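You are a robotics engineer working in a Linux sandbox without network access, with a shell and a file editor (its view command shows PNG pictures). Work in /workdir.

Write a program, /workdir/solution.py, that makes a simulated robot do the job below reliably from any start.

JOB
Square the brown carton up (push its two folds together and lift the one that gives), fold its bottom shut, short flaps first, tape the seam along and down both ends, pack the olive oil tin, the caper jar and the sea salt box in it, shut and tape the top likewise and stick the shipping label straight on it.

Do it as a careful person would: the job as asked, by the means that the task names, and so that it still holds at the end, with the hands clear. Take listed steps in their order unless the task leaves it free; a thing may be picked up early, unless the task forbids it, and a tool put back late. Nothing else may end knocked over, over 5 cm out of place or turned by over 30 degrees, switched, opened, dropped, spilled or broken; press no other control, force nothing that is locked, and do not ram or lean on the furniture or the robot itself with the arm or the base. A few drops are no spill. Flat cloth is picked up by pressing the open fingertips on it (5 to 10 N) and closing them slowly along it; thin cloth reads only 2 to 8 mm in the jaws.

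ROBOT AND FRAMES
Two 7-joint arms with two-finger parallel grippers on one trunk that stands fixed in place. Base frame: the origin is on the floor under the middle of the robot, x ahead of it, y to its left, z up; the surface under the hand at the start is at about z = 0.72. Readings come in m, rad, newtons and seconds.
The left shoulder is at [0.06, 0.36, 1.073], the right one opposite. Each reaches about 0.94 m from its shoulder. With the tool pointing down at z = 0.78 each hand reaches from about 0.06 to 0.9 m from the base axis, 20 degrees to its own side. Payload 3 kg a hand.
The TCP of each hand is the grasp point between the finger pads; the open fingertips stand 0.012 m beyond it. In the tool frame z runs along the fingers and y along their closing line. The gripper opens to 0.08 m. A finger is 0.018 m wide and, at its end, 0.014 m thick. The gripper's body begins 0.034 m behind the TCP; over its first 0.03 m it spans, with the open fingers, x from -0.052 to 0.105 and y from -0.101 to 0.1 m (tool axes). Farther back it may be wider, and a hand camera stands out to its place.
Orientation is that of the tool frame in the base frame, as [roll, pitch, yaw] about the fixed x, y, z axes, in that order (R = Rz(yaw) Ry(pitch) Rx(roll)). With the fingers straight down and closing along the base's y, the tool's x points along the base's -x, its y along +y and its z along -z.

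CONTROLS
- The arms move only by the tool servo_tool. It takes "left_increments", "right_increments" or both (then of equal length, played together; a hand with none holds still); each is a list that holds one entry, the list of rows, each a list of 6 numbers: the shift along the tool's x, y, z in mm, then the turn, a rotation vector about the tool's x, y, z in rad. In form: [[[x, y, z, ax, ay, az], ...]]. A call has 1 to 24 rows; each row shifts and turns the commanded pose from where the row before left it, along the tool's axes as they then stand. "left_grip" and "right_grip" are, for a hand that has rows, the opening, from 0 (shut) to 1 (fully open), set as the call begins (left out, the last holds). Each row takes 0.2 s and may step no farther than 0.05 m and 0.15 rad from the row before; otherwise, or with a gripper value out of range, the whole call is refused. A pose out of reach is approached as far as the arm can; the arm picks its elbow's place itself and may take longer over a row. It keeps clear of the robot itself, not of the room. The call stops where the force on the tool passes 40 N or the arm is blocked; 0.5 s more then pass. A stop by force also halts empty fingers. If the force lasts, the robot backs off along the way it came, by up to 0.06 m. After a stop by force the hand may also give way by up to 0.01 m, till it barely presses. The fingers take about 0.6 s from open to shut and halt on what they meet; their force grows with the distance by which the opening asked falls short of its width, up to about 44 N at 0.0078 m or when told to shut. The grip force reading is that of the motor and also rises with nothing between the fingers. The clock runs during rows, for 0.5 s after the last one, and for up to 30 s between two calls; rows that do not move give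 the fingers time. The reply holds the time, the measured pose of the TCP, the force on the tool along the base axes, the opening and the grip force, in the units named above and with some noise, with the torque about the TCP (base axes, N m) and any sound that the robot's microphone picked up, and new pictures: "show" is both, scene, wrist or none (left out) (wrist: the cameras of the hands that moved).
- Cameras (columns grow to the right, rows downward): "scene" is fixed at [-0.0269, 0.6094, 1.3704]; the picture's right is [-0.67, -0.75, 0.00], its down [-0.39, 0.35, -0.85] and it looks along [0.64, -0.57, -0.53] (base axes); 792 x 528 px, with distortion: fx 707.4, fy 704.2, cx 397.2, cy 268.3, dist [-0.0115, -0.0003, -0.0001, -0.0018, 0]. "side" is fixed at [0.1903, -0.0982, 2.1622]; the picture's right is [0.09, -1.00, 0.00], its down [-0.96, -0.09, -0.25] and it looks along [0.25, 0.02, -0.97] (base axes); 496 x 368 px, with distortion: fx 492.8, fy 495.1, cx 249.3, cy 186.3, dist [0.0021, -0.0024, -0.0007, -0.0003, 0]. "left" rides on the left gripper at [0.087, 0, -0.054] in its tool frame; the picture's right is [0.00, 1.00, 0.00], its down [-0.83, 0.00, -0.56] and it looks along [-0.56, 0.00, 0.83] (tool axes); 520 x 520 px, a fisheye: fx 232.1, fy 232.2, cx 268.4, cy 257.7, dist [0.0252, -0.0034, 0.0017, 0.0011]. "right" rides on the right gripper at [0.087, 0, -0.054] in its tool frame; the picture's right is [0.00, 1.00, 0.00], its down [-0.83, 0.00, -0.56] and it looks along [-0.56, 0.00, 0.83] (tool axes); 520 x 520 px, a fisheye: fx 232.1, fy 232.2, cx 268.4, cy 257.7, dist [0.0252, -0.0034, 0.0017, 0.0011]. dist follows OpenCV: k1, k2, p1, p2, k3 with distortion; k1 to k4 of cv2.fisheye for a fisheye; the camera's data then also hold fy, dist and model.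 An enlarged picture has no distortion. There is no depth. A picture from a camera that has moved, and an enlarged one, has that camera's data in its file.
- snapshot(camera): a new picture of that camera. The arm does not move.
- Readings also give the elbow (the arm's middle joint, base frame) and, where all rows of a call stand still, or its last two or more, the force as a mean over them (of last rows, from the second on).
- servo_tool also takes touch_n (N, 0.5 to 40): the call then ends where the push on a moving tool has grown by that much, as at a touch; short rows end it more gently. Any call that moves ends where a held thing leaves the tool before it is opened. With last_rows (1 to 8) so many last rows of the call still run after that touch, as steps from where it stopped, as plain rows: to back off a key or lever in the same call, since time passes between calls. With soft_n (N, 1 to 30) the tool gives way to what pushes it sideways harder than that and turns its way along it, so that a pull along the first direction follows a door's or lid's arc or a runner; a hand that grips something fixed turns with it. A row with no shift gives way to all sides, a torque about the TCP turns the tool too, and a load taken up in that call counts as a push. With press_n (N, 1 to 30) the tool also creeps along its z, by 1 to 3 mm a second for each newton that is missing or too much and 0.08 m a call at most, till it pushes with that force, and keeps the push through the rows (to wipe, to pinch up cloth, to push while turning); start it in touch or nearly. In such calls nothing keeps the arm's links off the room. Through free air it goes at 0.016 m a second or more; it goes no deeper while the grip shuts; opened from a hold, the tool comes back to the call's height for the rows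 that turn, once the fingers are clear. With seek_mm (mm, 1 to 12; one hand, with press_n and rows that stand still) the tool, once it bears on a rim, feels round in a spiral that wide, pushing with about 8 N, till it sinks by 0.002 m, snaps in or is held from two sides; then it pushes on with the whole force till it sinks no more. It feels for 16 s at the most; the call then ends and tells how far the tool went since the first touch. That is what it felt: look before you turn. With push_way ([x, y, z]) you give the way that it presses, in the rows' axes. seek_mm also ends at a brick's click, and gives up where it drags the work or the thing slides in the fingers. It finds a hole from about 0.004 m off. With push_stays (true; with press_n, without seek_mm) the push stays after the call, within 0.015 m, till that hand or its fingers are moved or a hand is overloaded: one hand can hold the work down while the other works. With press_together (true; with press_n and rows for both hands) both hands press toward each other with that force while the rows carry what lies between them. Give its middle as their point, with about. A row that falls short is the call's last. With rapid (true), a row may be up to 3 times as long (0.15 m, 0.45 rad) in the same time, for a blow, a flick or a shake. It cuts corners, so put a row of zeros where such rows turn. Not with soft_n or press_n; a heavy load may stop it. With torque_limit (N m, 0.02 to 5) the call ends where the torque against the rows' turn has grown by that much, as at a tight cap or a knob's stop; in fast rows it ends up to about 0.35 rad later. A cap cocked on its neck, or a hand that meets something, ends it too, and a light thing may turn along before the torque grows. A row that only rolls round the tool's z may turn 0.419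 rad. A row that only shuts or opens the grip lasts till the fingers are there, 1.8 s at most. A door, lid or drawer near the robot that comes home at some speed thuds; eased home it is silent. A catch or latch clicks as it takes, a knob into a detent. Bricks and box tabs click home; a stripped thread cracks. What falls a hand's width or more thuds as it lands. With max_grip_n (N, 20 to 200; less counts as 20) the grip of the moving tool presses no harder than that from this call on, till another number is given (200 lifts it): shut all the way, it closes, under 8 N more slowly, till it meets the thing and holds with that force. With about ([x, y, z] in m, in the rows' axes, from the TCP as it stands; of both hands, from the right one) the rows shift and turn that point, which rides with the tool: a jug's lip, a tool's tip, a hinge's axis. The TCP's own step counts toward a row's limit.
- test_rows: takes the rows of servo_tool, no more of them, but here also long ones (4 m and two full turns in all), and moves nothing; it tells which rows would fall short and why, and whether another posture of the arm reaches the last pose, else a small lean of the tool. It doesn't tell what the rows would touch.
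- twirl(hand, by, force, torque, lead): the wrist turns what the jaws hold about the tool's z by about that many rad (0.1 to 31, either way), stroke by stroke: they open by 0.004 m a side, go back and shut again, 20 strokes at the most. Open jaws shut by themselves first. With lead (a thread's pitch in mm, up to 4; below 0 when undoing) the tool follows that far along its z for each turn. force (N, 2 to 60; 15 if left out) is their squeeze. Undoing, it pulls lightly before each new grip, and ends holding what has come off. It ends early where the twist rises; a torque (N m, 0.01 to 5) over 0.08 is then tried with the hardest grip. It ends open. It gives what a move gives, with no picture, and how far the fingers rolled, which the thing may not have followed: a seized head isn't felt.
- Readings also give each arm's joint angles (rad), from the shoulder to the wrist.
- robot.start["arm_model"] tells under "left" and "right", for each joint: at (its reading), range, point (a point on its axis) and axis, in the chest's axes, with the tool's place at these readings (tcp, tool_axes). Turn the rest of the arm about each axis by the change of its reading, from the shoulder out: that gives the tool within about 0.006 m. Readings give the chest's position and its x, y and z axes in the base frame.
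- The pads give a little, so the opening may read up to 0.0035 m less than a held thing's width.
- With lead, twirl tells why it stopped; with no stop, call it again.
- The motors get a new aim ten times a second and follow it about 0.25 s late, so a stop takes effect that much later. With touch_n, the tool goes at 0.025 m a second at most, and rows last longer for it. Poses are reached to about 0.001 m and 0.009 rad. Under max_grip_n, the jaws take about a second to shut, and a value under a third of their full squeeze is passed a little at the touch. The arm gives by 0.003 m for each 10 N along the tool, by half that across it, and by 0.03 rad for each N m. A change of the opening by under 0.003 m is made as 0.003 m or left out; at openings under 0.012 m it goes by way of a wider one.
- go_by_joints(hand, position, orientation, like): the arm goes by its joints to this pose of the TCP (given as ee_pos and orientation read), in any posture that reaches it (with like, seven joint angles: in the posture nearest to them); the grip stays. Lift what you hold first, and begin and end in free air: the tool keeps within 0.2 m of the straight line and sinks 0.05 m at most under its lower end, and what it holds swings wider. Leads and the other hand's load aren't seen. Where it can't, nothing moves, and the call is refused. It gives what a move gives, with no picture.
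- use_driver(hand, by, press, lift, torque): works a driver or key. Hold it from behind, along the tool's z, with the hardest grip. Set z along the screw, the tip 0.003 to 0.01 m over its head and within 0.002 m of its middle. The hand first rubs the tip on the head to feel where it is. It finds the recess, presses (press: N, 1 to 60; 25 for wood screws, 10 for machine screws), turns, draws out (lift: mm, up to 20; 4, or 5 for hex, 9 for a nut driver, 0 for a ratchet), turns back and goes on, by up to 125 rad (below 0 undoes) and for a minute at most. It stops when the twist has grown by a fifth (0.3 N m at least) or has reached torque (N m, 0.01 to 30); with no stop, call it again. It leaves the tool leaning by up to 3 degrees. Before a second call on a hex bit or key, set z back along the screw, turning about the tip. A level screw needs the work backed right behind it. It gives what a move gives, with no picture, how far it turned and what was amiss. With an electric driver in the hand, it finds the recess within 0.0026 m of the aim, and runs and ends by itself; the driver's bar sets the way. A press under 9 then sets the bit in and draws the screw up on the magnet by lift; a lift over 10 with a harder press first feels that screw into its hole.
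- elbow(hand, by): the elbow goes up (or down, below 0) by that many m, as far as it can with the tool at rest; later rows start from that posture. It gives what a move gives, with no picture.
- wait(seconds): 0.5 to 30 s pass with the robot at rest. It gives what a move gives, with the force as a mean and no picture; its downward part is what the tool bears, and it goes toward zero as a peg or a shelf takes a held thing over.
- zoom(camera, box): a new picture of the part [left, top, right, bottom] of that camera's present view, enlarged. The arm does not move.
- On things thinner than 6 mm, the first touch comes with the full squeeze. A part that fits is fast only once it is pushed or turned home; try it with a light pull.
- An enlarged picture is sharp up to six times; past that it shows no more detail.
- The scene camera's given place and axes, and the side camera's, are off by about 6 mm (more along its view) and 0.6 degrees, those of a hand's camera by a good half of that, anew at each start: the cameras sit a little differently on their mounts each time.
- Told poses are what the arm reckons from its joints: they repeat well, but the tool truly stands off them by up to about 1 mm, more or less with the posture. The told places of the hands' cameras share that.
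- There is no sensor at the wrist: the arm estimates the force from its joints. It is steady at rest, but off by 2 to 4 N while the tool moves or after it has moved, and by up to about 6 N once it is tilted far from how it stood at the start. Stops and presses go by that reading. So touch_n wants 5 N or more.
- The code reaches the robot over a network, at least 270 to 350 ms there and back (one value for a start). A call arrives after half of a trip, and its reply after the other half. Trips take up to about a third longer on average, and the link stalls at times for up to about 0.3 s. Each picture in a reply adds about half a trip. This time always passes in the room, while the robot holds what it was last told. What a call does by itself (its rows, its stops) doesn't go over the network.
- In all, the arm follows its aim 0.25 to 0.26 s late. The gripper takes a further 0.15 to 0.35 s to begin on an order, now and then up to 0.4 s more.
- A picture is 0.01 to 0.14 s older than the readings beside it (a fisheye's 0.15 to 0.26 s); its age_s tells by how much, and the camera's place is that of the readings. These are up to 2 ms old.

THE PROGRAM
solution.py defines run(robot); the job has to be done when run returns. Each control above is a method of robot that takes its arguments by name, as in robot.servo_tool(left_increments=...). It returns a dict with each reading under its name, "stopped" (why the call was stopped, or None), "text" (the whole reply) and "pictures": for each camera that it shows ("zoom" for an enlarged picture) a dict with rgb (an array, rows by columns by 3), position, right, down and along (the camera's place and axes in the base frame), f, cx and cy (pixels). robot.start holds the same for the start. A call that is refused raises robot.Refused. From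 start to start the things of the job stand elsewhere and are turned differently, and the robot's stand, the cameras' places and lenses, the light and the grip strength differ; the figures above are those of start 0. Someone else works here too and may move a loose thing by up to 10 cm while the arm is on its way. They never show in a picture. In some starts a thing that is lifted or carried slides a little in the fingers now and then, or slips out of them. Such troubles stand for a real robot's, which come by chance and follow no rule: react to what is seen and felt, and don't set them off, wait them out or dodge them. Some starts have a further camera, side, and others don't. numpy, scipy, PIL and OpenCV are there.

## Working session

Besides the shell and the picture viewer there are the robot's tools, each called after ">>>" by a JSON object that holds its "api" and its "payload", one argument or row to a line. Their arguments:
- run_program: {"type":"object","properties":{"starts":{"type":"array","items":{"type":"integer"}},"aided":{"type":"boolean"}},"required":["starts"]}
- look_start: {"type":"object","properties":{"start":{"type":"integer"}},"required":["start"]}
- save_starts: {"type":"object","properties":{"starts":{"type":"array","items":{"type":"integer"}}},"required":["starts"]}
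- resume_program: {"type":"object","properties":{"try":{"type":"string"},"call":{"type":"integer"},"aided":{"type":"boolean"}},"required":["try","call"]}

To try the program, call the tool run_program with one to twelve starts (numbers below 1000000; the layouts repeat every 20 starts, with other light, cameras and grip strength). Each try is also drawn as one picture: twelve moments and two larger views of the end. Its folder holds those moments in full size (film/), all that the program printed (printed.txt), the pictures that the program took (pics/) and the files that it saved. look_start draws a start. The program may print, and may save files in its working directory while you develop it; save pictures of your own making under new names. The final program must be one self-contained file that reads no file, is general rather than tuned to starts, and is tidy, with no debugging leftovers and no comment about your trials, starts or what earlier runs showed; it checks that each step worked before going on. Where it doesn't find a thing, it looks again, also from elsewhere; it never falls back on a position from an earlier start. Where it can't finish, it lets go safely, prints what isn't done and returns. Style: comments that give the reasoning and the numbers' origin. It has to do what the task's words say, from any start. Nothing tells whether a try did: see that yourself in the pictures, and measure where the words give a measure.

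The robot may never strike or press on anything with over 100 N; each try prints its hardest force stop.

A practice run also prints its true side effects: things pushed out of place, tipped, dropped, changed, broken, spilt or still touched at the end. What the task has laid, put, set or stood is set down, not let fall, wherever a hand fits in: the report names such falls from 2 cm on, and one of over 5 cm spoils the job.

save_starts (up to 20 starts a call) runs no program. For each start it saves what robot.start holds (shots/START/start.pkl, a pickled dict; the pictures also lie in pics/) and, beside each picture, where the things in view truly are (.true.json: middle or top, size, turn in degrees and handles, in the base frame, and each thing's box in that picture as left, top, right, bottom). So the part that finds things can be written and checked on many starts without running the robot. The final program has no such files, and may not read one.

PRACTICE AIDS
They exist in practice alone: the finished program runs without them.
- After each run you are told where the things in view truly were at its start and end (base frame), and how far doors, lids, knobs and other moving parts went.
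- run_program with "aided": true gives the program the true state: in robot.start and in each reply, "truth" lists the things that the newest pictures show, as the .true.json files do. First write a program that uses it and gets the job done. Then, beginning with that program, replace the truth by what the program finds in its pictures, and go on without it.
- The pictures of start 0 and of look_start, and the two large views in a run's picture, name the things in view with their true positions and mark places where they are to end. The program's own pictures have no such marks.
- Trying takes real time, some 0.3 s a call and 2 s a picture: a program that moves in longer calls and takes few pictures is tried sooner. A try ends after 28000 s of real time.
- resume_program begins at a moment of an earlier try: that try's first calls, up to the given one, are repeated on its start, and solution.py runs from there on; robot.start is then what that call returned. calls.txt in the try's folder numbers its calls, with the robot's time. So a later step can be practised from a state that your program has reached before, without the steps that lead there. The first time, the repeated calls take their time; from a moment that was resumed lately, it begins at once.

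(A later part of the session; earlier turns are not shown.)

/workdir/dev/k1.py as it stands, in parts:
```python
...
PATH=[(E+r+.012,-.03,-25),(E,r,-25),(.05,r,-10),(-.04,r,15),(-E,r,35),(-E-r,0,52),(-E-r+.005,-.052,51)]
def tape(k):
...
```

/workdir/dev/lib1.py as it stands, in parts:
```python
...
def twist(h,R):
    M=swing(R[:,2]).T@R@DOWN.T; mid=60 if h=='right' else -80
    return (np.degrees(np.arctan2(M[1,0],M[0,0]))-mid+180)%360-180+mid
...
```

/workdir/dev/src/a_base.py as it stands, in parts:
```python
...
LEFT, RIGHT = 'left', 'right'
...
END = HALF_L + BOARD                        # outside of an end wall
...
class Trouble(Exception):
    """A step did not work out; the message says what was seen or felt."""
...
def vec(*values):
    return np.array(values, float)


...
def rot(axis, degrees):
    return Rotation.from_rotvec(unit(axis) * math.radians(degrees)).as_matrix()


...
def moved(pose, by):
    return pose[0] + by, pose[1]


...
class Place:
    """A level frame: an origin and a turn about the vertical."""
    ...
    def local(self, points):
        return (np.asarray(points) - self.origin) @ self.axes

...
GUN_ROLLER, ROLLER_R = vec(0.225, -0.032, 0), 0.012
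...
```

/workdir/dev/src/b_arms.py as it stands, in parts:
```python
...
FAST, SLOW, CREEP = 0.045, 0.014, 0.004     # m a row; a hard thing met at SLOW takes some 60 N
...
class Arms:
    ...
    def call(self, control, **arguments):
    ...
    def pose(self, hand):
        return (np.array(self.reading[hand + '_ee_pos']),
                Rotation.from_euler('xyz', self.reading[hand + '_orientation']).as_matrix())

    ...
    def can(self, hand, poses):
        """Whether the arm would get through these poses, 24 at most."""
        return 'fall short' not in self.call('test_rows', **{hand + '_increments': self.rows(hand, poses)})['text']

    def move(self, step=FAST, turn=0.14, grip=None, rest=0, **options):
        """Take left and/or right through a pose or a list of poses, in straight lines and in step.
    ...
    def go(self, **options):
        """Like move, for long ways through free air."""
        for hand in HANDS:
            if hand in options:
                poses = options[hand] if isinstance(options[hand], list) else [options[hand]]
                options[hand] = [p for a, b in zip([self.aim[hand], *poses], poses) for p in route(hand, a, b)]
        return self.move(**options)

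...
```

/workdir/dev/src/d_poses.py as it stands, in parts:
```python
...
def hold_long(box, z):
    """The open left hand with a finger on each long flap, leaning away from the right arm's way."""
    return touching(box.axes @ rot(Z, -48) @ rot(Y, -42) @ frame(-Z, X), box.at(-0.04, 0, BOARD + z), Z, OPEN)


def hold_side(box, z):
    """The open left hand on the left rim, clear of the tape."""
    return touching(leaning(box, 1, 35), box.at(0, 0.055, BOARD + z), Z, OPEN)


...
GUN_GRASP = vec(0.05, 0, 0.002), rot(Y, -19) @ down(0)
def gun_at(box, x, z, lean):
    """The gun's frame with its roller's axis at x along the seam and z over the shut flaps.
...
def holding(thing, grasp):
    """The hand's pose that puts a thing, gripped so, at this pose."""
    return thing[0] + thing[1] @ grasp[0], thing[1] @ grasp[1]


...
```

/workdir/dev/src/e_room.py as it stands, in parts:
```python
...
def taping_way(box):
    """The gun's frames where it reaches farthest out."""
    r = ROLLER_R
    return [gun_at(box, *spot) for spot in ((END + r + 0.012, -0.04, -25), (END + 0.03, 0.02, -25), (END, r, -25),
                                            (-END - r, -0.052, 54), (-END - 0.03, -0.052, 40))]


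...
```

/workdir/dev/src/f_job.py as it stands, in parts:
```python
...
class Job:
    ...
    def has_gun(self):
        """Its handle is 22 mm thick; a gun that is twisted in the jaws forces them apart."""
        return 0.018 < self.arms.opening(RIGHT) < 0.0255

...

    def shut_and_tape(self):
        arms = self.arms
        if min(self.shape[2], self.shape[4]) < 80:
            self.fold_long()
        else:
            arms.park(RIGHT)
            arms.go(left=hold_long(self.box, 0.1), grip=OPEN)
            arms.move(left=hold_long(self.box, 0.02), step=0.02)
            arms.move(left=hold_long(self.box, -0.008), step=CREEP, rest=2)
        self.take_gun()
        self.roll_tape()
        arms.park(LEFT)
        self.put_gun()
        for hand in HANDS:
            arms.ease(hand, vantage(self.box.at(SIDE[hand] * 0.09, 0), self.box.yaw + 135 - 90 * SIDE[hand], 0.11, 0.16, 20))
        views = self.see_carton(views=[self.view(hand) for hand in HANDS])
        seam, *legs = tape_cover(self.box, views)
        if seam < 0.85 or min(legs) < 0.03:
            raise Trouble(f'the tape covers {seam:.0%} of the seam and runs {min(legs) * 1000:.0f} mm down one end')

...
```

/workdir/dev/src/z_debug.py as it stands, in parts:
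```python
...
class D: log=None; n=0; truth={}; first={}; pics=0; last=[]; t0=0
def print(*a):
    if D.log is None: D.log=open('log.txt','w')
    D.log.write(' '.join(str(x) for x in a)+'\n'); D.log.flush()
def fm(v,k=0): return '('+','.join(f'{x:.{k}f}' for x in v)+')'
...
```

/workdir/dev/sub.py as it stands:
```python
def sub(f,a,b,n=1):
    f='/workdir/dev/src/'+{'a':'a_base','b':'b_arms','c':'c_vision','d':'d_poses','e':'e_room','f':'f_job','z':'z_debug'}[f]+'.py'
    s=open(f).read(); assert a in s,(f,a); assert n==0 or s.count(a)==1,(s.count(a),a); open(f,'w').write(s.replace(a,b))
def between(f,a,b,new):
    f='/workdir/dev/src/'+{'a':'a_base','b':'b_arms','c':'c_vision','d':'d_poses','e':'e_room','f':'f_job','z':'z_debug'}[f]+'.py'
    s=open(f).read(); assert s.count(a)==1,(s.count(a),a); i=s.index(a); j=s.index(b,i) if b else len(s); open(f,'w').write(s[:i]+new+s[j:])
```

```bash
cd /workdir; dev/M @71 2 520 v228l v229r y1_scene y1_right; cp /tmp/a.jpg /tmp/b.jpg; cat dev/v3.py
```

```text
import glob,json,time,sys,pickle
exec(''.join(open(f).read() for f in sorted(glob.glob('/workdir/dev/src/[a-f]_*.py'))))
np.set_printoptions(precision=2,suppress=True,linewidth=200)
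def rd(p): return glob.glob(f'/workdir/runs/{p}*')[0]
def lv(run,name):
    n=rd(run)+'/'+name; p=json.load(open(n+'.json')); p['rgb']=cv2.imread(n+'.png')[...,::-1].copy()
    e=object.__new__(Eye); e.cast=np.float32(p['cast']); e.table_level=p['level']; e.mount=np.array(p['mount'])
    v=View(p,e); v.truth=p['truth']; return v
def draw(v,blocks,k=2):
    im=cv2.resize(v.picture['rgb'][...,::-1],None,fx=k,fy=k,interpolation=cv2.INTER_CUBIC)
    for u in v.project(Outline(blocks,v).points(blocks))[0]: cv2.circle(im,tuple(int(x) for x in (u+.5)*k),1,(0,255,0),-1)
    return im
```

View /tmp/b.jpg

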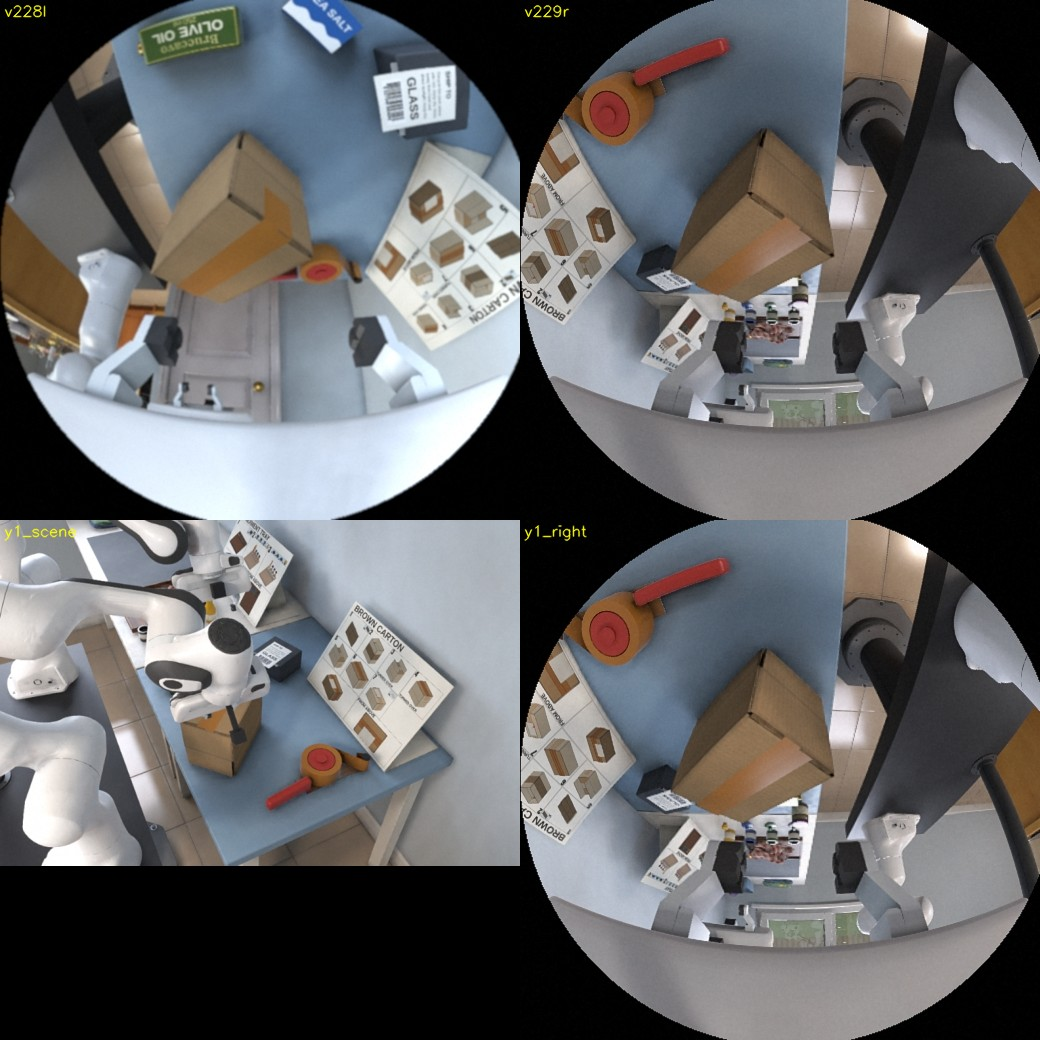

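```bash
cd /workdir/dev; cat k5.py; cat aik.py
```

```text
import k1
from k1 import *
for tilt,gx in ((0,0.04),(19,0.05)):
  k1.GUN_GRASP=vec(gx,0,0.002),rot(Y,-tilt)@down(0)
  for top in (0.892,0.823):
    print('tilt',tilt,'top',top,'q4 marg self mutual; dyaw -12 0 +12')
    for d in (.42,.455,.49,.52):
      s=f'd{d:.2f}'
      for b in (12,24,36):
        x,y,_=vec(.06,-.36,0)+rot(Z,b)@X*d; s+=f' ‖b{b}'
        for dy in (-12,0,12):
            o=tape(Place(x,y,25+.7*b-130*(d-.44)+dy,top)); s+=f'|{o[0]:3.1f}{o[1]*100:3.0f}{o[2]*1000:4.0f}{o[3]*1000:4.0f}' if o else '|'+' '*14
      print(s)
"""analytic IK (all postures) + capsule model, physical Franka conventions inside; q in reading conventions outside"""
from kin import *
print=builtins.print
SH={'right':A(0.06,-0.36,1.073),'left':A(0.06,0.36,1.073)}
def nrm(v): return v/np.linalg.norm(v,axis=-1,keepdims=True)
def dot(a,b): return (a*b).sum(-1)
def ang(a,b,ax): return np.arctan2(dot(np.cross(a,b),ax),dot(a,b))
LIM=ARM['right'].lim
L1=np.hypot(.316,.0825); L2=np.hypot(.384,.0825); B1=np.arctan2(.0825,.316); B2=np.arctan2(.0825,.384)
def sols(h,p,R,n=90):
    sg=1 if h=='right' else -1; lim=ARM[h].lim
    q7=np.linspace(lim[6,0],lim[6,1],n); z=R[:,2]; S=SH[h]
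    th=-sg*q7
    x6=(-R[:,0])*np.cos(th)[:,None]+np.cross(z,-R[:,0])*np.sin(th)[:,None]   # from wrist point to flange axis
    Pw=p-0.207*z-0.088*x6; a6=np.cross(x6,z)
    d=np.linalg.norm(Pw-S,axis=1); u=(Pw-S)/d[:,None]
    with np.errstate(invalid='ignore'):
        gw=np.arccos((d*d+L2*L2-L1*L1)/(2*d*L2)); gs=np.arccos((d*d+L1*L1-L2*L2)/(2*d*L1))
        g=gw+B2; up_=u-a6*dot(u,a6)[:,None]; m=np.linalg.norm(up_,axis=1); up_/=m[:,None]; e=np.arccos(np.cos(g)/m)
    out=[]
    for s in (1,-1):
        a5=up_*np.cos(e)[:,None]+s*np.cross(a6,up_)*np.sin(e)[:,None]
        v=-nrm(a5-u*dot(a5,u)[:,None]); a4=np.cross(v,u)
        t=gs+B1; a3=u*np.cos(t)[:,None]+v*np.sin(t)[:,None]; El=S+L1*(u*np.cos(gs)[:,None]+v*np.sin(gs)[:,None])
        q4=t+g; q6=ang(a5,np.broadcast_to(z,a5.shape),a6); q6=(q6+1.8)%(2*np.pi)-1.8; q5=ang(a4,a6,a5)
        for s2 in (1,-1):
            q2=s2*np.arccos(a3[:,2]); q1=np.arctan2(s2*a3[:,1],s2*a3[:,0]); a2=np.c_[-np.sin(q1),np.cos(q1),0*q1]; q3=ang(a2,a4,a3)
            q=np.c_[sg*q1,q2,sg*q3,q4,sg*q5,q6,q7]; out.append(np.c_[q,El])
    o=np.vstack(out); o=o[~np.isnan(o).any(1)]
    mg=np.minimum(o[:,:7]-lim[:,0],lim[:,1]-o[:,:7]).min(1)
    return o[mg>0,:7],o[mg>0,7:],mg[mg>0]
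def caps(h,q):
    p,R,P,W=ARM[h].fk(q); sg=1 if h=='right' else -1; S=SH[h]; a3=sg*W[2]; a4=W[3]; a5=sg*W[4]; a6=W[5]; z=R[:,2]; w=P[4]; E=P[3]; x,y=R[:,0],R[:,1]
    f=p-0.207*z; bl=unit(-x+y) 
    return dict(base=(S-Z*0.3,S-Z*0.1,.075),sh=(S-W[1]*.06,S+W[1]*.06,.06),upper=(S+a3*.1,S+a3*.25,.06),elbow=(E-a4*.06,E+a4*.06,.06),fore=(w-a5*.33,w-a5*.22,.06),
      strut=(w-a5*.2+a6*.07,w-a5*.05+a6*.085,.028),cheek=(w-a6*.0,w+a6*.075,.055),l6=(f-z*.035,f+z*.09,.048),
      hand=(p-z*.07-y*.075,p-z*.07+y*.075,.035),cam=(p+x*.087-z*.054,p+x*.035-z*.115,.02))
def segd(a,b,c,d):
    t=np.linspace(0,1,12)[:,None]; P=a+(b-a)*t; v=d-c; s=np.clip((P-c)@v/(v@v),0,1)[:,None]; return np.linalg.norm(P-c-s*v,axis=1).min()
def gap(ql,qr):
    Lc,Rc=caps('left',ql),caps('right',qr)
    return min((segd(*a[:2],*b[:2])-a[2]-b[2],i+'/'+j) for i,a in Lc.items() for j,b in Rc.items())
def selfgap(h,q):
    c=caps(h,q); return min((segd(*c[i][:2],*c[j][:2])-c[i][2]-c[j][2],i+'/'+j) for i in ('cheek','l6','hand','cam') for j in ('base','sh','upper'))
def best(h,p,R):
    q,E,m=sols(h,p,R)
    if not len(q): return None,-1
    i=np.argmax(E[:,2]+np.minimum(m,0.25)*0.5-0.002*np.abs(q[:,[0,2,4]]).sum(1)); return q[i],m[i]
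if __name__=='__main__':
    for h in ARM:
        a=ARM[h]; p,R=a.fk(a.at)[:2]; q,E,m=sols(h,p,R,400); i=np.abs(q-a.at).sum(1).argmin(); print(q[i],a.at,len(q))
        q0=np.array([.3,.5,.4,2.2,.9,1.3,-.5]); p,R=a.fk(q0)[:2]; q,E,m=sols(h,p,R,400); i=np.abs(q-q0).sum(1).argmin(); print(q[i])
```

```bash
cd /workdir/dev; cat k1.py; cat p7.py; head -30 kin.py
```

```text
import os,sys; os.environ['FLIP']='0'
from s7 import sols,caps,guncaps,mind,selfgap,best,SH,gap
import builtins; print=builtins.print
exec(''.join(open(f'/workdir/dev/src/{n}.py').read() for n in ('a_base','d_poses')))
E=END; r=ROLLER_R
PATH=[(E+r+.012,-.03,-25),(E,r,-25),(.05,r,-10),(-.04,r,15),(-E,r,35),(-E-r,0,52),(-E-r+.005,-.052,51)]
def tape(k):
    Gs=[gun_at(k,*w) for w in PATH]; qs=[];m=9
    for G in Gs:
        q,El,mg=sols('right',*holding(G,GUN_GRASP),60)
        if not len(q): return None
        i=np.argmax(El[:,2]+np.minimum(mg,0.25)*0.5+np.minimum(q[:,3],1.2)*0.3); qs.append(q[i]); m=min(m,mg[i])
    S=SH['right']; g=9; RC=[]
    for q,G in zip(qs,Gs):
        Rc=caps('right',q); Gc=guncaps(*G); own=dict(S=(S,S+Z*.001,.12),upper=Rc['upper'],base=Rc['base']); RC.append({**Rc,**Gc})
        g=min(g,mind(own,{**Gc,'cam':Rc['cam'],'hand':Rc['hand']})[0],selfgap('right',q)[0],mind({x:Rc[x] for x in('fore','strut','elbow')},Gc)[0])
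    out=[min(q[3] for q in qs),m,g]; mu=9
    for P,idx in ((hold_long(k,0),(0,1,2)),(hold_side(k,0),(2,3,4,5,6))):
        ql,ml=best('left',*P)
        mu=min(mu,min(mind(caps('left',ql),RC[i])[0] for i in idx) if ql is not None and ml>.1 else -.099)
    ql,ml=best('left',*hold_short(k,0)); qr,mr=best('right',*long_press(k,-1,38))
    return out+[mu,gap(ql,qr)[0]]
if __name__=='__main__':
  ys=(30,40,50,60)
  for top in (0.892,0.823):
    print('top',top,'q4 marg self mutual fold',''.join(f'{y:15d}' for y in ys))
    for cx in (.41,.44,.47,.50,.53):
      for cy in (-.08,-.14,-.2,-.26,-.32):
        d=np.hypot(cx-.06,cy+.36); b=np.degrees(np.arctan2(cy+.36,cx-.06))
        if not .41<d<.53: continue
        s=f'{cx:.2f} {cy:.2f} d{d:.2f} b{b:2.0f}'
        for yaw in ys:
            o=tape(Place(cx,cy,yaw,top)); s+=f'|{o[0]:4.1f}{o[1]*100:3.0f}{o[2]*1000:4.0f}{o[3]*1000:4.0f}{o[4]*1000:4.0f}' if o else '|'+' '*19
        print(s)
exec(open("p4.py").read().split("\nif __name__")[0])
def db(p): v=p.origin-SHOULDER[RIGHT]; return 'd%.2f b%2.0f y%.0f'%(np.hypot(*v[:2]),np.degrees(np.arctan2(v[1],v[0])),p.yaw)
for i in range(20):
    room,flat=room_of(i); b=plan_bottom(room,CL); t=plan_top(room,CL); s=f'{i:2d} front {room.front:.2f} left {room.left:.2f} gun {fp(room.gun)} lab {fp(room.label)} leaf {room.leaflet[0]:.2f} '
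    fetch=prism(room.gun.shifted(0.05,0),0.07,0.101,2)
    for p,rim in ((b,RIM_UPENDED),(t,RIM_UPRIGHT)):
        box=p.choice.level(rim); c=dots(standing_carton(rim,0)(vec(*box.numbers,0,90,90,90,90))); h=hand_dots([hold_long(box,0)])
        s+=f'| {db(box)} c{gap(c,fetch)*1000:4.0f} h{gap(h,fetch)*1000:4.0f} '
    print(s)
import numpy as np, pickle, sys
from scipy.spatial.transform import Rotation as Rot
sys.path.insert(0,'/workdir/dev')
import builtins
from lib0 import A,unit,rot,frame,X,Y,Z,DOWN,down,fm
S=pickle.load(open('/workdir/shots/6/start.pkl','rb'))
CH=np.array([0,0,1.073])
def rodr(a,t):
    K=np.array([[0,-a[2],a[1]],[a[2],0,-a[0]],[-a[1],a[0],0]]); return np.eye(3)+np.sin(t)*K+(1-np.cos(t))*K@K
class Arm:
    def __init__(s,h):
        m=S['arm_model'][h]; s.h=h; s.at=np.array(m['at']); s.lim=np.array(m['range']); s.pt=np.array(m['point'])+CH
        s.ax=np.array([unit(a) for a in m['axis']]); s.tcp=np.array(m['tcp'])+CH; s.R=Rot.from_matrix(np.array(m['tool_axes']).T).as_matrix()
    def fk(s,q):
        R=np.eye(3); t=np.zeros(3); P=[];W=[]
        for i in range(7):
            P.append(R@s.pt[i]+t); W.append(R@s.ax[i])
            Ri=rodr(s.ax[i],q[i]-s.at[i]); t=t+R@(s.pt[i]-Ri@s.pt[i]); R=R@Ri
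        return R@s.tcp+t,R@s.R,np.array(P),np.array(W)
    def ik(s,p,R,q,it=60,null=0.05):
        q=q.copy(); mid=s.lim.mean(1); half=(s.lim[:,1]-s.lim[:,0])/2
        for k in range(it):
            p0,R0,P,W=s.fk(q); e=np.r_[p-p0,0.3*Rot.from_matrix(R@R0.T).as_rotvec()]
            J=np.r_[np.cross(W,p0-P).T,0.3*W.T]
            Ji=J.T@np.linalg.inv(J@J.T+1e-4*np.eye(6))
            g=-null*((q-mid)/half)**5*8 if k<it-8 else np.zeros(7)
            d=Ji@e+(np.eye(7)-Ji@J)@g
            d*=min(1,0.3/ (np.abs(d).max()+1e-9)); q=np.clip(q+d,s.lim[:,0],s.lim[:,1])
            if np.abs(d).max()<1e-4: break
        p0,R0,P,W=s.fk(q)
```

```bash
cd /workdir/dev; cat > k6.py <<'EOF'
import k1
from k1 import *
for top in (0.892,0.823):
  for lean in (54,62,70,78):
    k1.PATH[:]=[(-E,r,35),(-E,r,35),(-E,r,35),(-E,r,35),(-E,r,35),(-E-r,-.005,lean),(-E-r+.008,-.052,lean)]
    s=f'top{top} lean{lean}'
    for d in (.42,.45,.48):
      s+=f' ‖d{d}'
      for b in (10,22,34):
        x,y,_=vec(.06,-.36,0)+rot(Z,b)@X*d
        o=tape(Place(x,y,24+.7*b-130*(d-.44),top)); s+=f'|{o[1]*100:3.0f}{o[2]*1000:4.0f}' if o else '|'+' '*7
    print(s)
EOF
python3 k6.py
cat > e47.py <<'EOF'
exec_=0
def st(job,tag,pic=False):
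    a=job.arms; r=a.reading; p,R=a.pose(RIGHT); aim=a.aim[RIGHT]; b=job.box
    s=''
    if pic:
        q=a.call('snapshot',camera='scene'); T={t['name']:t for t in q.get('truth',[])}
        t=T.get('red tape gun')
        if t and 'handles' in t:
            d=(np.array(t['centre'])-t['handles'][0])@b.axes; A=R@GUN_GRASP[1].T
            s+=' ang %.1f'%(math.degrees(math.atan2(d[0],-d[2]))-math.degrees(math.atan2(A[:,0]@b.x,-A[2,0])))
        t=T.get('brown carton')
        if t: s+=' box'+fm(b.local(t['centre'])*1000,1)+' tilt %s'%t['tilt']
        cv2.imwrite(f'w{D.n:03d}.png',a.call('snapshot',camera='left')['pictures']['left']['rgb'][...,::-1])
    print('   ',tag,'o%.1f'%(r['right_opening']*1000),'F',fm(np.array(r['right_contact_force'])@b.axes,1),'My %.2f'%(np.array(r['right_moment'])@b.y),'d',fm((p-aim[0])@b.axes*1000,1),s)
def roll_tape(self):
    arms, box, r = self.arms, self.box, ROLLER_R
    def gun(x, z, lean): return holding(gun_at(box, x, z, lean), GUN_GRASP)
    def mv(tag,*a,pic=False,**k): arms.move(right=gun(*a),**{'step':0.003,'rest':2,**k}); st(self,tag+str(np.round(np.array(a)*(1000,1000,1))),pic)
    arms.go(right=[moved(gun(0.06, 0.11, -10), -box.y * 0.1), gun(END + 0.02, 0.08, -15), gun(END + 0.03, 0.02, -25)], step=0.03, turn=0.1)
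    mv('free',END+r+0.012,-0.04,-25,step=0.02,pic=1)
    mv('in',END+r-.009,-0.04,-25,pic=1)
    mv('up',END+r-.016,-.004,-25,step=0.005,pic=1)
    mv('c',END+r-.012,.006,-24); mv('c',END+0.002,r+.005,-20); mv('c',END-0.012,r+.005,-12); mv('c',END-0.018,r-.004,-10); mv('top',0.05,r-.004,-5,step=.005)
    arms.move(left=hold_long(box, 0.04), step=0.01)
    arms.go(left=[moved(hold_long(box, 0.08), box.y * 0.15), moved(hold_side(box, 0.08), box.y * 0.1), hold_side(box, 0.015)])
    arms.move(left=hold_side(box, -0.008), step=0.003, rest=2)
    mv('top',-0.04,r-.004,15,step=.008); mv('top',0.01-END,r-.004,30,step=.008,pic=1)
    for L in (78,72,66,60):
        if arms.can(RIGHT,[gun(-END-r-.004,.002,54),gun(-END-r-.004,-.006,L),gun(-END-r+.008,-.05,L)]): break
    print('lean',L); L=min(L,72)
    mv('c',-END-r/2,r-.005,40); mv('c',-END-r-.004,.002,54); mv('c',-END-r-.004,-.006,L,turn=.08,pic=1)
    for p in (0,.004,.008): mv('in',-END-r+p,-.008,L,pic=1)
    for z,p in ((-.02,.008),(-.035,.008),(-.05,.008)): mv('dn',-END-r+p,z,L,step=.0035,pic=1)
    arms.heard=''
    for lean in (60,54,48,44,40,36):
        mv('cut',-END-r+.008,-.05,lean,turn=.04,pic=1)
        if 'snap' in arms.heard: break
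    mv('off',-END-0.03,-.05,lean,step=CREEP)
    arms.move(right=[gun(-END - 0.04, 0.05, 30), moved(gun(-END, 0.08, 0), -box.y * 0.2)], step=0.03, turn=0.1)
    arms.move(left=hold_side(box, 0.05), step=0.02)
Job.roll_tape=roll_tape
TRIES=1
Job.check_carton=lambda *a:None
EOF
./B 070_start4 5 last=6 e47.py
```

```text
top0.892 lean54 ‖d0.42| 44  40| 38  20| 31   2 ‖d0.45| 41  41| 34  25| 27  10 ‖d0.48| 39  49| 32  36| 25  25
top0.892 lean62 ‖d0.42| 44  35| 36  13| 29  -7 ‖d0.45| 32  31| 33  12| 26  -6 ‖d0.48| 37  34| 29  18| 23   5
top0.892 lean70 ‖d0.42| 44  40| 36  18| 29  -3 ‖d0.45| 41  32| 33  11| 25  -7 ‖d0.48| 36  30| 28  13| 22  -1
top0.892 lean78 ‖d0.42| 45  54| 38  33| 30  13 ‖d0.45| 40  43| 32  24| 26   6 ‖d0.48| 36  39| 28  22| 22   8
top0.823 lean54 ‖d0.42| 44  50| 37  31| 30  15 ‖d0.45| 26  51| 26  35| 27  22 ‖d0.48| 39  58| 31  46| 26  36
top0.823 lean62 ‖d0.42| 44  56| 37  37| 30  20 ‖d0.45| 26  53| 26  36| 27  21 ‖d0.48| 38  55| 30  41| 24  30
top0.823 lean70 ‖d0.42| 46  72| 39  52| 31  30 ‖d0.45| 26  65| 26  45| 28  25 ‖d0.48| 39  64| 31  47| 25  32
top0.823 lean78 ‖d0.42| 48  75| 42  51| 34  27 ‖d0.45| 26  63| 26  40| 31  17 ‖d0.48| 41  57| 33  37| 27  20
resume 070_start4 call 146
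```

>>> {"api": "resume_program", "payload": {
  "try": "070_start4",
  "call": 146,
  "aided": true
}}

```text
start 4: the program ran to its end; ended at 511 s after 110 calls; force stops 0; side effects: none; picture: runs/072_start4/film.png
truly, at the start (base frame, m): brown carton middle [0.552, -0.034, 0.722], turned -95.0 degrees; olive oil tin middle [0.421, 0.143, 0.74], turned -178.0 degrees; brown carton inside top [0.508, -0.03, 0.793], turned -95.0 degrees; caper jar middle [0.358, 0.236, 0.753], turned 135.0 degrees; sea salt box middle [0.583, 0.157, 0.74], turned -43.0 degrees; shipping label middle [0.704, 0.076, 0.795], turned -69.0 degrees; green lid middle [0.463, 0.365, 0.732], turned -90.0 degrees; blue lid middle [0.548, 0.365, 0.732], turned -90.0 degrees; black lid middle [0.378, 0.365, 0.732], turned -90.0 degrees; yellow stopper middle [0.633, 0.365, 0.733], turned -90.0 degrees; oregano pot middle [0.463, 0.44, 0.743], turned -90.0 degrees; salt pot middle [0.548, 0.44, 0.743], turned -90.0 degrees; brown carton back top flap middle [0.626, -0.181, 0.731], turned to 0.0 degrees (shut 90.0, open 0.0); oil cruet middle [0.633, 0.44, 0.767], turned -90.0 degrees; brown carton back wall middle [0.54, -0.173, 0.731], turned to 178.0 degrees (shut 90.0, open 0.0); pepper pot middle [0.378, 0.44, 0.743], turned -90.0 degrees
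truly, at the end (base frame, m): brown carton middle [0.407, -0.093, 0.841], turned -138.0 degrees; olive oil tin middle [0.421, 0.143, 0.74], turned -178.0 degrees; brown carton inside top [0.455, -0.147, 0.886], turned -138.0 degrees; caper jar middle [0.358, 0.236, 0.753], turned 135.0 degrees; sea salt box middle [0.583, 0.157, 0.74], turned -43.0 degrees; shipping label middle [0.704, 0.076, 0.795], turned -69.0 degrees; brown carton right bottom flap middle [0.401, -0.196, 0.888], turned to 89.9 degrees (shut 90.0, open 0.0); brown carton left bottom flap middle [0.506, -0.1, 0.888], turned to 89.9 degrees (shut 90.0, open 0.0); brown carton right wall middle [0.373, -0.219, 0.841], turned to 88.4 degrees (shut 90.0, open 0.0); brown carton left wall middle [0.533, -0.077, 0.841], turned to 88.4 degrees (shut 90.0, open 0.0); brown carton back bottom flap middle [0.476, -0.176, 0.892], turned to 90.2 degrees (shut 90.0, open 0.0); brown carton front bottom flap middle [0.431, -0.12, 0.892], turned to 90.3 degrees (shut 90.0, open 0.0); brown carton back wall middle [0.5, -0.203, 0.841], turned to 91.6 degrees (shut 90.0, open 0.0); brown carton right top flap middle [0.373, -0.219, 0.759], turned to -0.0 degrees (shut 90.0, open 0.0); brown carton left top flap middle [0.533, -0.077, 0.759], turned to 0.0 degrees (shut 90.0, open 0.0); brown carton front top flap middle [0.407, -0.094, 0.755], turned to 1.7 degrees (shut 90.0, open 0.0)
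truly, parts that move: brown carton back top flap turns from 90 (shut) to 0 (open) degrees: 0 at the start, -1.8 to 1.7 on the way, 1.5 at the end; brown carton back wall turns from 90 (shut) to 0 (open) degrees: 178 at the start, 90.5 to 178 on the way, 91.6 at the end; brown carton front bottom flap turns from 90 (shut) to 0 (open) degrees: -0.2 at the start, -0.2 to 90.3 on the way, 90.3 at the end; brown carton back bottom flap turns from 90 (shut) to 0 (open) degrees: -0.1 at the start, -0.1 to 90.3 on the way, 90.2 at the end; brown carton left bottom flap turns from 90 (shut) to 0 (open) degrees: 75.1 at the start, 75.1 to 96 on the way, 89.9 at the end; brown carton right bottom flap turns from 90 (shut) to 0 (open) degrees: 88.1 at the start, 86 to 95.7 on the way, 89.9 at the end; brown carton left wall turns from 90 (shut) to 0 (open) degrees: 87.2 at the start, 87.2 to 89.5 on the way, 88.4 at the end; brown carton right wall turns from 90 (shut) to 0 (open) degrees: 87.2 at the start, 87.2 to 89.5 on the way, 88.4 at the end
```

```bash
cd /workdir; cat runs/072*/log.txt | tail -n +6; ls runs/072*/ | tr '\n' ' '
```

```text
    free[133. -40. -25.] o22.0 F (1.5,0.4,-5.6) My 0.32 d (0.9,0.1,-1.6)  ang 10.6 box(1.5,71.2,-50.5) tilt 90
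    in[112. -40. -25.] o22.6 F (6.7,0.1,-4.6) My -0.21 d (2.6,-0.7,-1.5)  ang 12.9 box(1.5,71.2,-50.5) tilt 90
    up[105.  -4. -25.] o23.6 F (6.3,-0.7,-7.2) My -0.29 d (2.8,-0.2,-0.5)  ang 15.5 box(1.5,71.2,-50.5) tilt 90
    c[109.   6. -24.] o23.6 F (2.9,-0.7,-6.1) My 0.01 d (1.4,0.2,-1.2) 
    c[111.  17. -20.] o22.0 F (1.6,0.3,-7.6) My 0.32 d (1.9,0.1,-1.9) 
    c[ 97.  17. -12.] o22.0 F (1.0,-0.2,-6.6) My 0.41 d (1.7,0.8,-1.5) 
    c[ 91.   8. -10.] o22.2 F (3.7,-2.0,5.3) My 0.88 d (1.6,0.6,2.7) 
    top[50.  8. -5.] o22.6 F (3.5,1.0,3.9) My 0.97 d (2.5,0.3,2.2) 
    top[-40.   8.  15.] o22.0 F (4.2,0.3,8.6) My -0.05 d (2.8,0.4,3.6) 
    top[-99.   8.  30.] o22.6 F (1.2,0.3,1.0) My 0.13 d (1.9,0.9,0.2)  ang 13.0 box(1.6,69.8,-50.5) tilt 90
lean 78
    c[-115.    7.   40.] o22.0 F (1.2,1.2,-5.0) My 0.53 d (1.6,0.8,-0.9) 
    c[-125.    2.   54.] o22.0 F (2.5,0.9,-5.4) My 0.61 d (1.9,0.0,-0.5) 
    c[-125.   -6.   72.] o22.0 F (2.4,0.0,-4.7) My 0.58 d (2.0,0.7,-0.5)  ang 9.3 box(1.6,69.8,-50.5) tilt 90
    in[-121.   -8.   72.] o22.2 F (-3.1,-0.3,-4.3) My 0.98 d (1.1,0.1,-1.0)  ang 9.3 box(1.6,69.8,-50.5) tilt 90
    in[-117.   -8.   72.] o22.8 F (-2.8,-0.6,-5.5) My 0.88 d (0.3,0.3,-0.9)  ang 8.3 box(1.6,69.8,-50.5) tilt 90
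    in[-113.   -8.   72.] o23.4 F (-4.3,0.3,-4.6) My 1.00 d (-0.0,0.7,-1.3)  ang 5.8 box(1.6,69.8,-50.5) tilt 90
    dn[-113.  -20.   72.] o23.6 F (-3.5,0.4,-5.3) My 0.99 d (0.4,0.0,-1.1)  ang 5.8 box(1.6,69.8,-50.5) tilt 90
    dn[-113.  -35.   72.] o23.6 F (-1.6,0.5,-5.1) My 0.93 d (0.4,-0.4,-1.3)  ang 5.6 box(1.6,69.8,-50.5) tilt 90
    dn[-113.  -50.   72.] o23.6 F (-1.8,-0.3,-5.0) My 0.69 d (0.3,-0.0,-1.4)  ang 5.7 box(1.6,69.8,-50.5) tilt 90
    cut[-113.  -50.   60.] o23.6 F (0.9,1.5,-6.7) My 0.62 d (1.6,-0.2,-1.6)  ang 5.7 box(1.6,69.8,-50.5) tilt 90
    cut[-113.  -50.   54.] o23.6 F (1.1,-0.4,-7.5) My 0.30 d (1.6,0.3,-1.5)  ang 5.9 box(1.6,69.8,-50.5) tilt 90
    cut[-113.  -50.   48.] o23.6 F (1.2,0.0,-7.1) My 0.43 d (1.6,-0.0,-1.6)  ang 6.0 box(1.6,69.8,-50.5) tilt 90
    cut[-113.  -50.   44.] o23.6 F (0.2,0.5,-6.4) My 0.54 d (0.9,0.3,-1.9)  ang 6.0 box(1.6,69.8,-50.5) tilt 90
    cut[-113.  -50.   40.] o23.4 F (0.7,0.9,-7.0) My 0.46 d (1.6,0.3,-1.8)  ang 6.0 box(1.6,69.8,-50.5) tilt 90
    cut[-113.  -50.   36.] o23.2 F (-3.3,0.5,-3.4) My 0.56 d (0.4,1.0,-1.1)  ang 5.9 box(1.6,69.8,-50.5) tilt 90
    off[-139.  -50.   36.] o22.8 F (2.1,0.1,-6.0) My 0.63 d (1.5,0.5,-1.6) 
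  #244 servo heard: snap
  #256 see (453,-147,41.2) d(1,-1) (2,90,90,90,90) a0.48 e(0.1,1.0,0.0)max1.7 dyaw-0.8 kbf=90 fbf=90 lbf=90 lw=88 rbf=90
  tape (1.000,0.066,0.068) v255l
DONE t510
calls.txt film film.png fits.txt log.txt pics printed.txt q.txt solution.py state5.pkl v164r.json v164r.png v166r.json v166r.png v169r.json v169r.png v171r.json v171r.png v255l.json v255l.png v256r.json v256r.png w180.png w183.png w186.png w199.png w205.png w208.png w211.png w214.png w217.png w220.png w223.png w226.png w229.png w232.png w235.png w238.png w241.png 
```

```bash
cd /workdir; dev/M @72 3 400 w205 w214 w223 w229 w241 v256r
```

```text
(no output)
```

View /tmp/a.jpg

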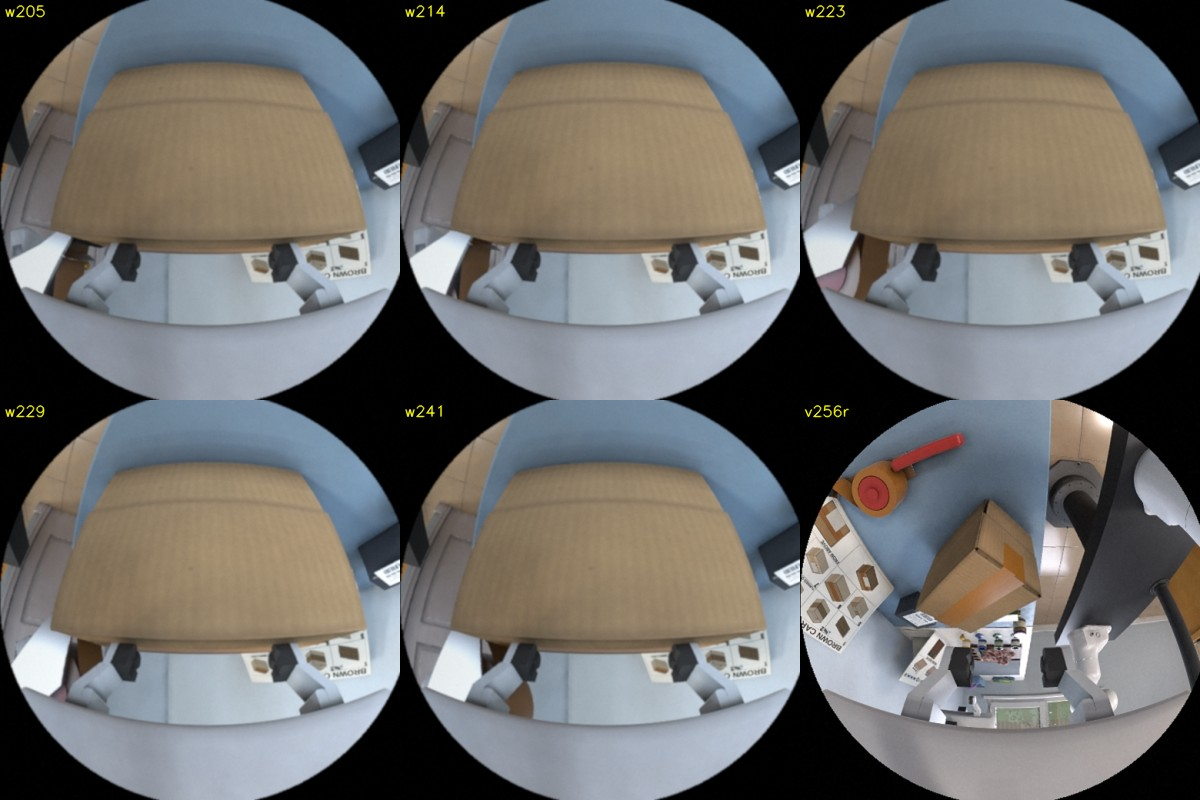

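```bash
cd /workdir/dev; python3 - <<'EOF'
from sub import *
between('f',"    def roll_tape(self):","    def shut_and_tape(self):",'''    def roll_tape(self):
        """One strip: up the far end, along the seam and down the near end.

        The tape sticks under about 4 N. A push on an end wall twists the long gun and forces
        the jaws apart, by 5 degrees in the weakest grip, so such a grip aims deeper.
        """
        arms, box, r = self.arms, self.box, ROLLER_R
        give = np.interp(arms.reading['right_finger_force'], [21, 36], [0.007, 0])

        def gun(x, z, lean):
            return holding(gun_at(box, x, z, lean), GUN_GRASP)
        arms.go(right=[moved(gun(0.06, 0.11, -10), -box.y * 0.1), gun(END + 0.02, 0.08, -15), gun(END + 0.03, 0.02, -25)],
                step=0.03, turn=0.1)
        if not self.has_gun():
            raise Trouble('the tape gun slipped')
        arms.move(right=gun(END + r + 0.012, -0.04, -25), step=0.02)
        arms.move(right=gun(END + r - 0.009, -0.04, -25), step=0.003, rest=2)
        arms.heard = ''
        # The roller clears the step at the ends of the flaps: pushed ahead of the hand, it would jam there.
        arms.move(right=[gun(END + r - 0.009 - give, -0.004, -25), gun(END + r - 0.006 - give, 0.006, -24),
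                         gun(END + 0.004 - give / 3, r + 0.005, -20), gun(END - 0.012, r + 0.005, -12),
                         gun(END - 0.018, r - 0.004, -10), gun(0.05, r - 0.004, -5)], step=0.005, rest=2)
        if 'rip' not in arms.heard:
            raise Trouble('the tape did not come off the roll')
        # The first 55 mm of tape hold the flaps, so the left hand can make way.
        arms.move(left=hold_long(box, 0.04), step=0.01)
        arms.go(left=[moved(hold_long(box, 0.08), box.y * 0.15), moved(hold_side(box, 0.08), box.y * 0.1), hold_side(box, 0.015)])
        arms.move(left=hold_side(box, -0.008), step=0.003, rest=2)
        arms.move(right=[gun(-0.04, r - 0.004, 15), gun(0.01 - END, r - 0.004, 30)], step=0.008)
        # On the near end the gun leans far over, which keeps its blade off the tape and halves the twist.
        wall = -END - r
        arms.move(right=[gun(wall + r / 2, r - 0.005, 40), gun(wall - 0.004, 0.002, 54), gun(wall - 0.005, -0.006, 72),
                         gun(wall + 0.004 + give / 3, -0.008, 72), gun(wall + 0.004 + give * 0.7, -0.05, 72)],
                  step=0.0035, turn=0.08, rest=2)
        # Leaning back brings the blade onto the tape; failing that, it tears as the gun leaves.
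        arms.heard = ''
        for lean in (48, 43, 39, 36):
            arms.move(right=gun(wall + 0.0055 + give * 1.3, -0.05, lean), step=0.006, turn=0.05, rest=2)
            if 'snap' in arms.heard:
                break
        arms.move(right=gun(-END - 0.03, -0.05, lean), step=CREEP)
        arms.move(right=[gun(-END - 0.04, 0.05, 30), moved(gun(-END, 0.08, 0), -box.y * 0.2)], step=0.03, turn=0.1)
        arms.move(left=hold_side(box, 0.05), step=0.02)

''')
sub('e',"(-END - r, -0.052, 54), (-END - 0.03, -0.052, 40))]","(-END - r, -0.052, 72), (-END - 0.03, -0.052, 40))]")
EOF
./G 70 7 8 9 10 11 12
```

```text
== 070_start7
[1] #8
  #30 FORCE left (6,25,5)
  #30 FORCE right (-7,-26,2)
[5] #85
  gun lifted handle (-13.4,-0.2,-0.1) centre (87.6,16.7,-0.3) ff31 o21.9
  gun after handle (-12.4,0.7,-0.8) centre (87.6,16.7,-0.3) ff32 o22.2
  tape (1.000,0.068,0.066) v147l
[9] #203
  #224 moved olive oil tin (400,52,740)->(529,-281,747) yaw-152.0 tilt3
[10] #225
  #246 moved caper jar (593,-19,753)->(443,-325,760) yaw152.0 tilt0
[11] #247
  #270 moved sea salt box (637,78,740)->(512,-291,786) yaw30.0 tilt3
[13] #284
  #292 servo left hand out of reach, approached as far as the arm can: row 7 (row 7: the arm is stretched; short by 0.012 m and 0.052 rad)
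folding the short top flaps: a pose was out of reach
  TROUBLE1 #292 fold_top_short:1863 go:357 move:346
FAILED #360 Trouble('folding the short top flaps failed 4 times')
run:2208 do:1392
== 070_start8
[1] #8
  #32 servo right hand out of reach, approached as far as the arm can: row 1 (row 1: joint 4 at its end (1 is at the shoulder); short by 0.005 m and 0.0 rad)
squaring the carton: a pose was out of reach
  TROUBLE1 #32 square:1671 slide_flat:1665 see_carton:1471 views_round:1431 rise:371 move:346
  TROUBLE2 #41 find_carton:1482 views_round:1431 rise:371 move:346
FAILED #61 Trouble('squaring the carton failed 4 times')
run:2208 do:1392
== 070_start9
[1] #8
  #30 moved caper jar (403,-58,753)->(376,-34,753) yaw127.0 tilt0
[2] #75
turning its bottom up: the arm cannot turn the carton from where it is
  TROUBLE1 #81 upend:1741 tip_over:1719
FAILED #139 Trouble('turning its bottom up failed 4 times')
run:2208 do:1392
== 070_start10
[1] #8
  #23 servo right hand out of reach, approached as far as the arm can: row 10 (row 10: joint 4 at its end (1 is at the shoulder); short by 0.006 m and 0.017 rad)
squaring the carton: a pose was out of reach
  TROUBLE1 #23 square:1679 hover:1507 go:357 move:346
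FAILED #82 Trouble('squaring the carton failed 4 times')
run:2208 do:1392
== 070_start11
[1] #8
  #44 FORCE left (2,26,7)
  #44 FORCE right (-5,-26,-0)
[2] #55
turning its bottom up: the arm cannot turn the carton from where it is
  TROUBLE1 #61 upend:1741 tip_over:1719
FAILED #115 Trouble('turning its bottom up failed 4 times')
run:2208 do:1392
== 070_start12
[1] #8
  #18 servo right hand out of reach, approached as far as the arm can: row 1 (row 1: the arm would meet the robot's body; short by 0.013 m and 0.0 rad)
squaring the carton: a pose was out of reach
  TROUBLE1 #18 square:1671 slide_flat:1665 see_carton:1471 views_round:1431 rise:371 move:346
  #23 servo right hand out of reach, approached as far as the arm can: row 1 (row 1: joint 4 at its end (1 is at the shoulder); short by 0.009 m and 0.0 rad)
  TROUBLE2 #27 find_carton:1482 views_round:1431 rise:371 move:346
FAILED #47 Trouble('squaring the carton failed 4 times')
run:2208 do:1392
```

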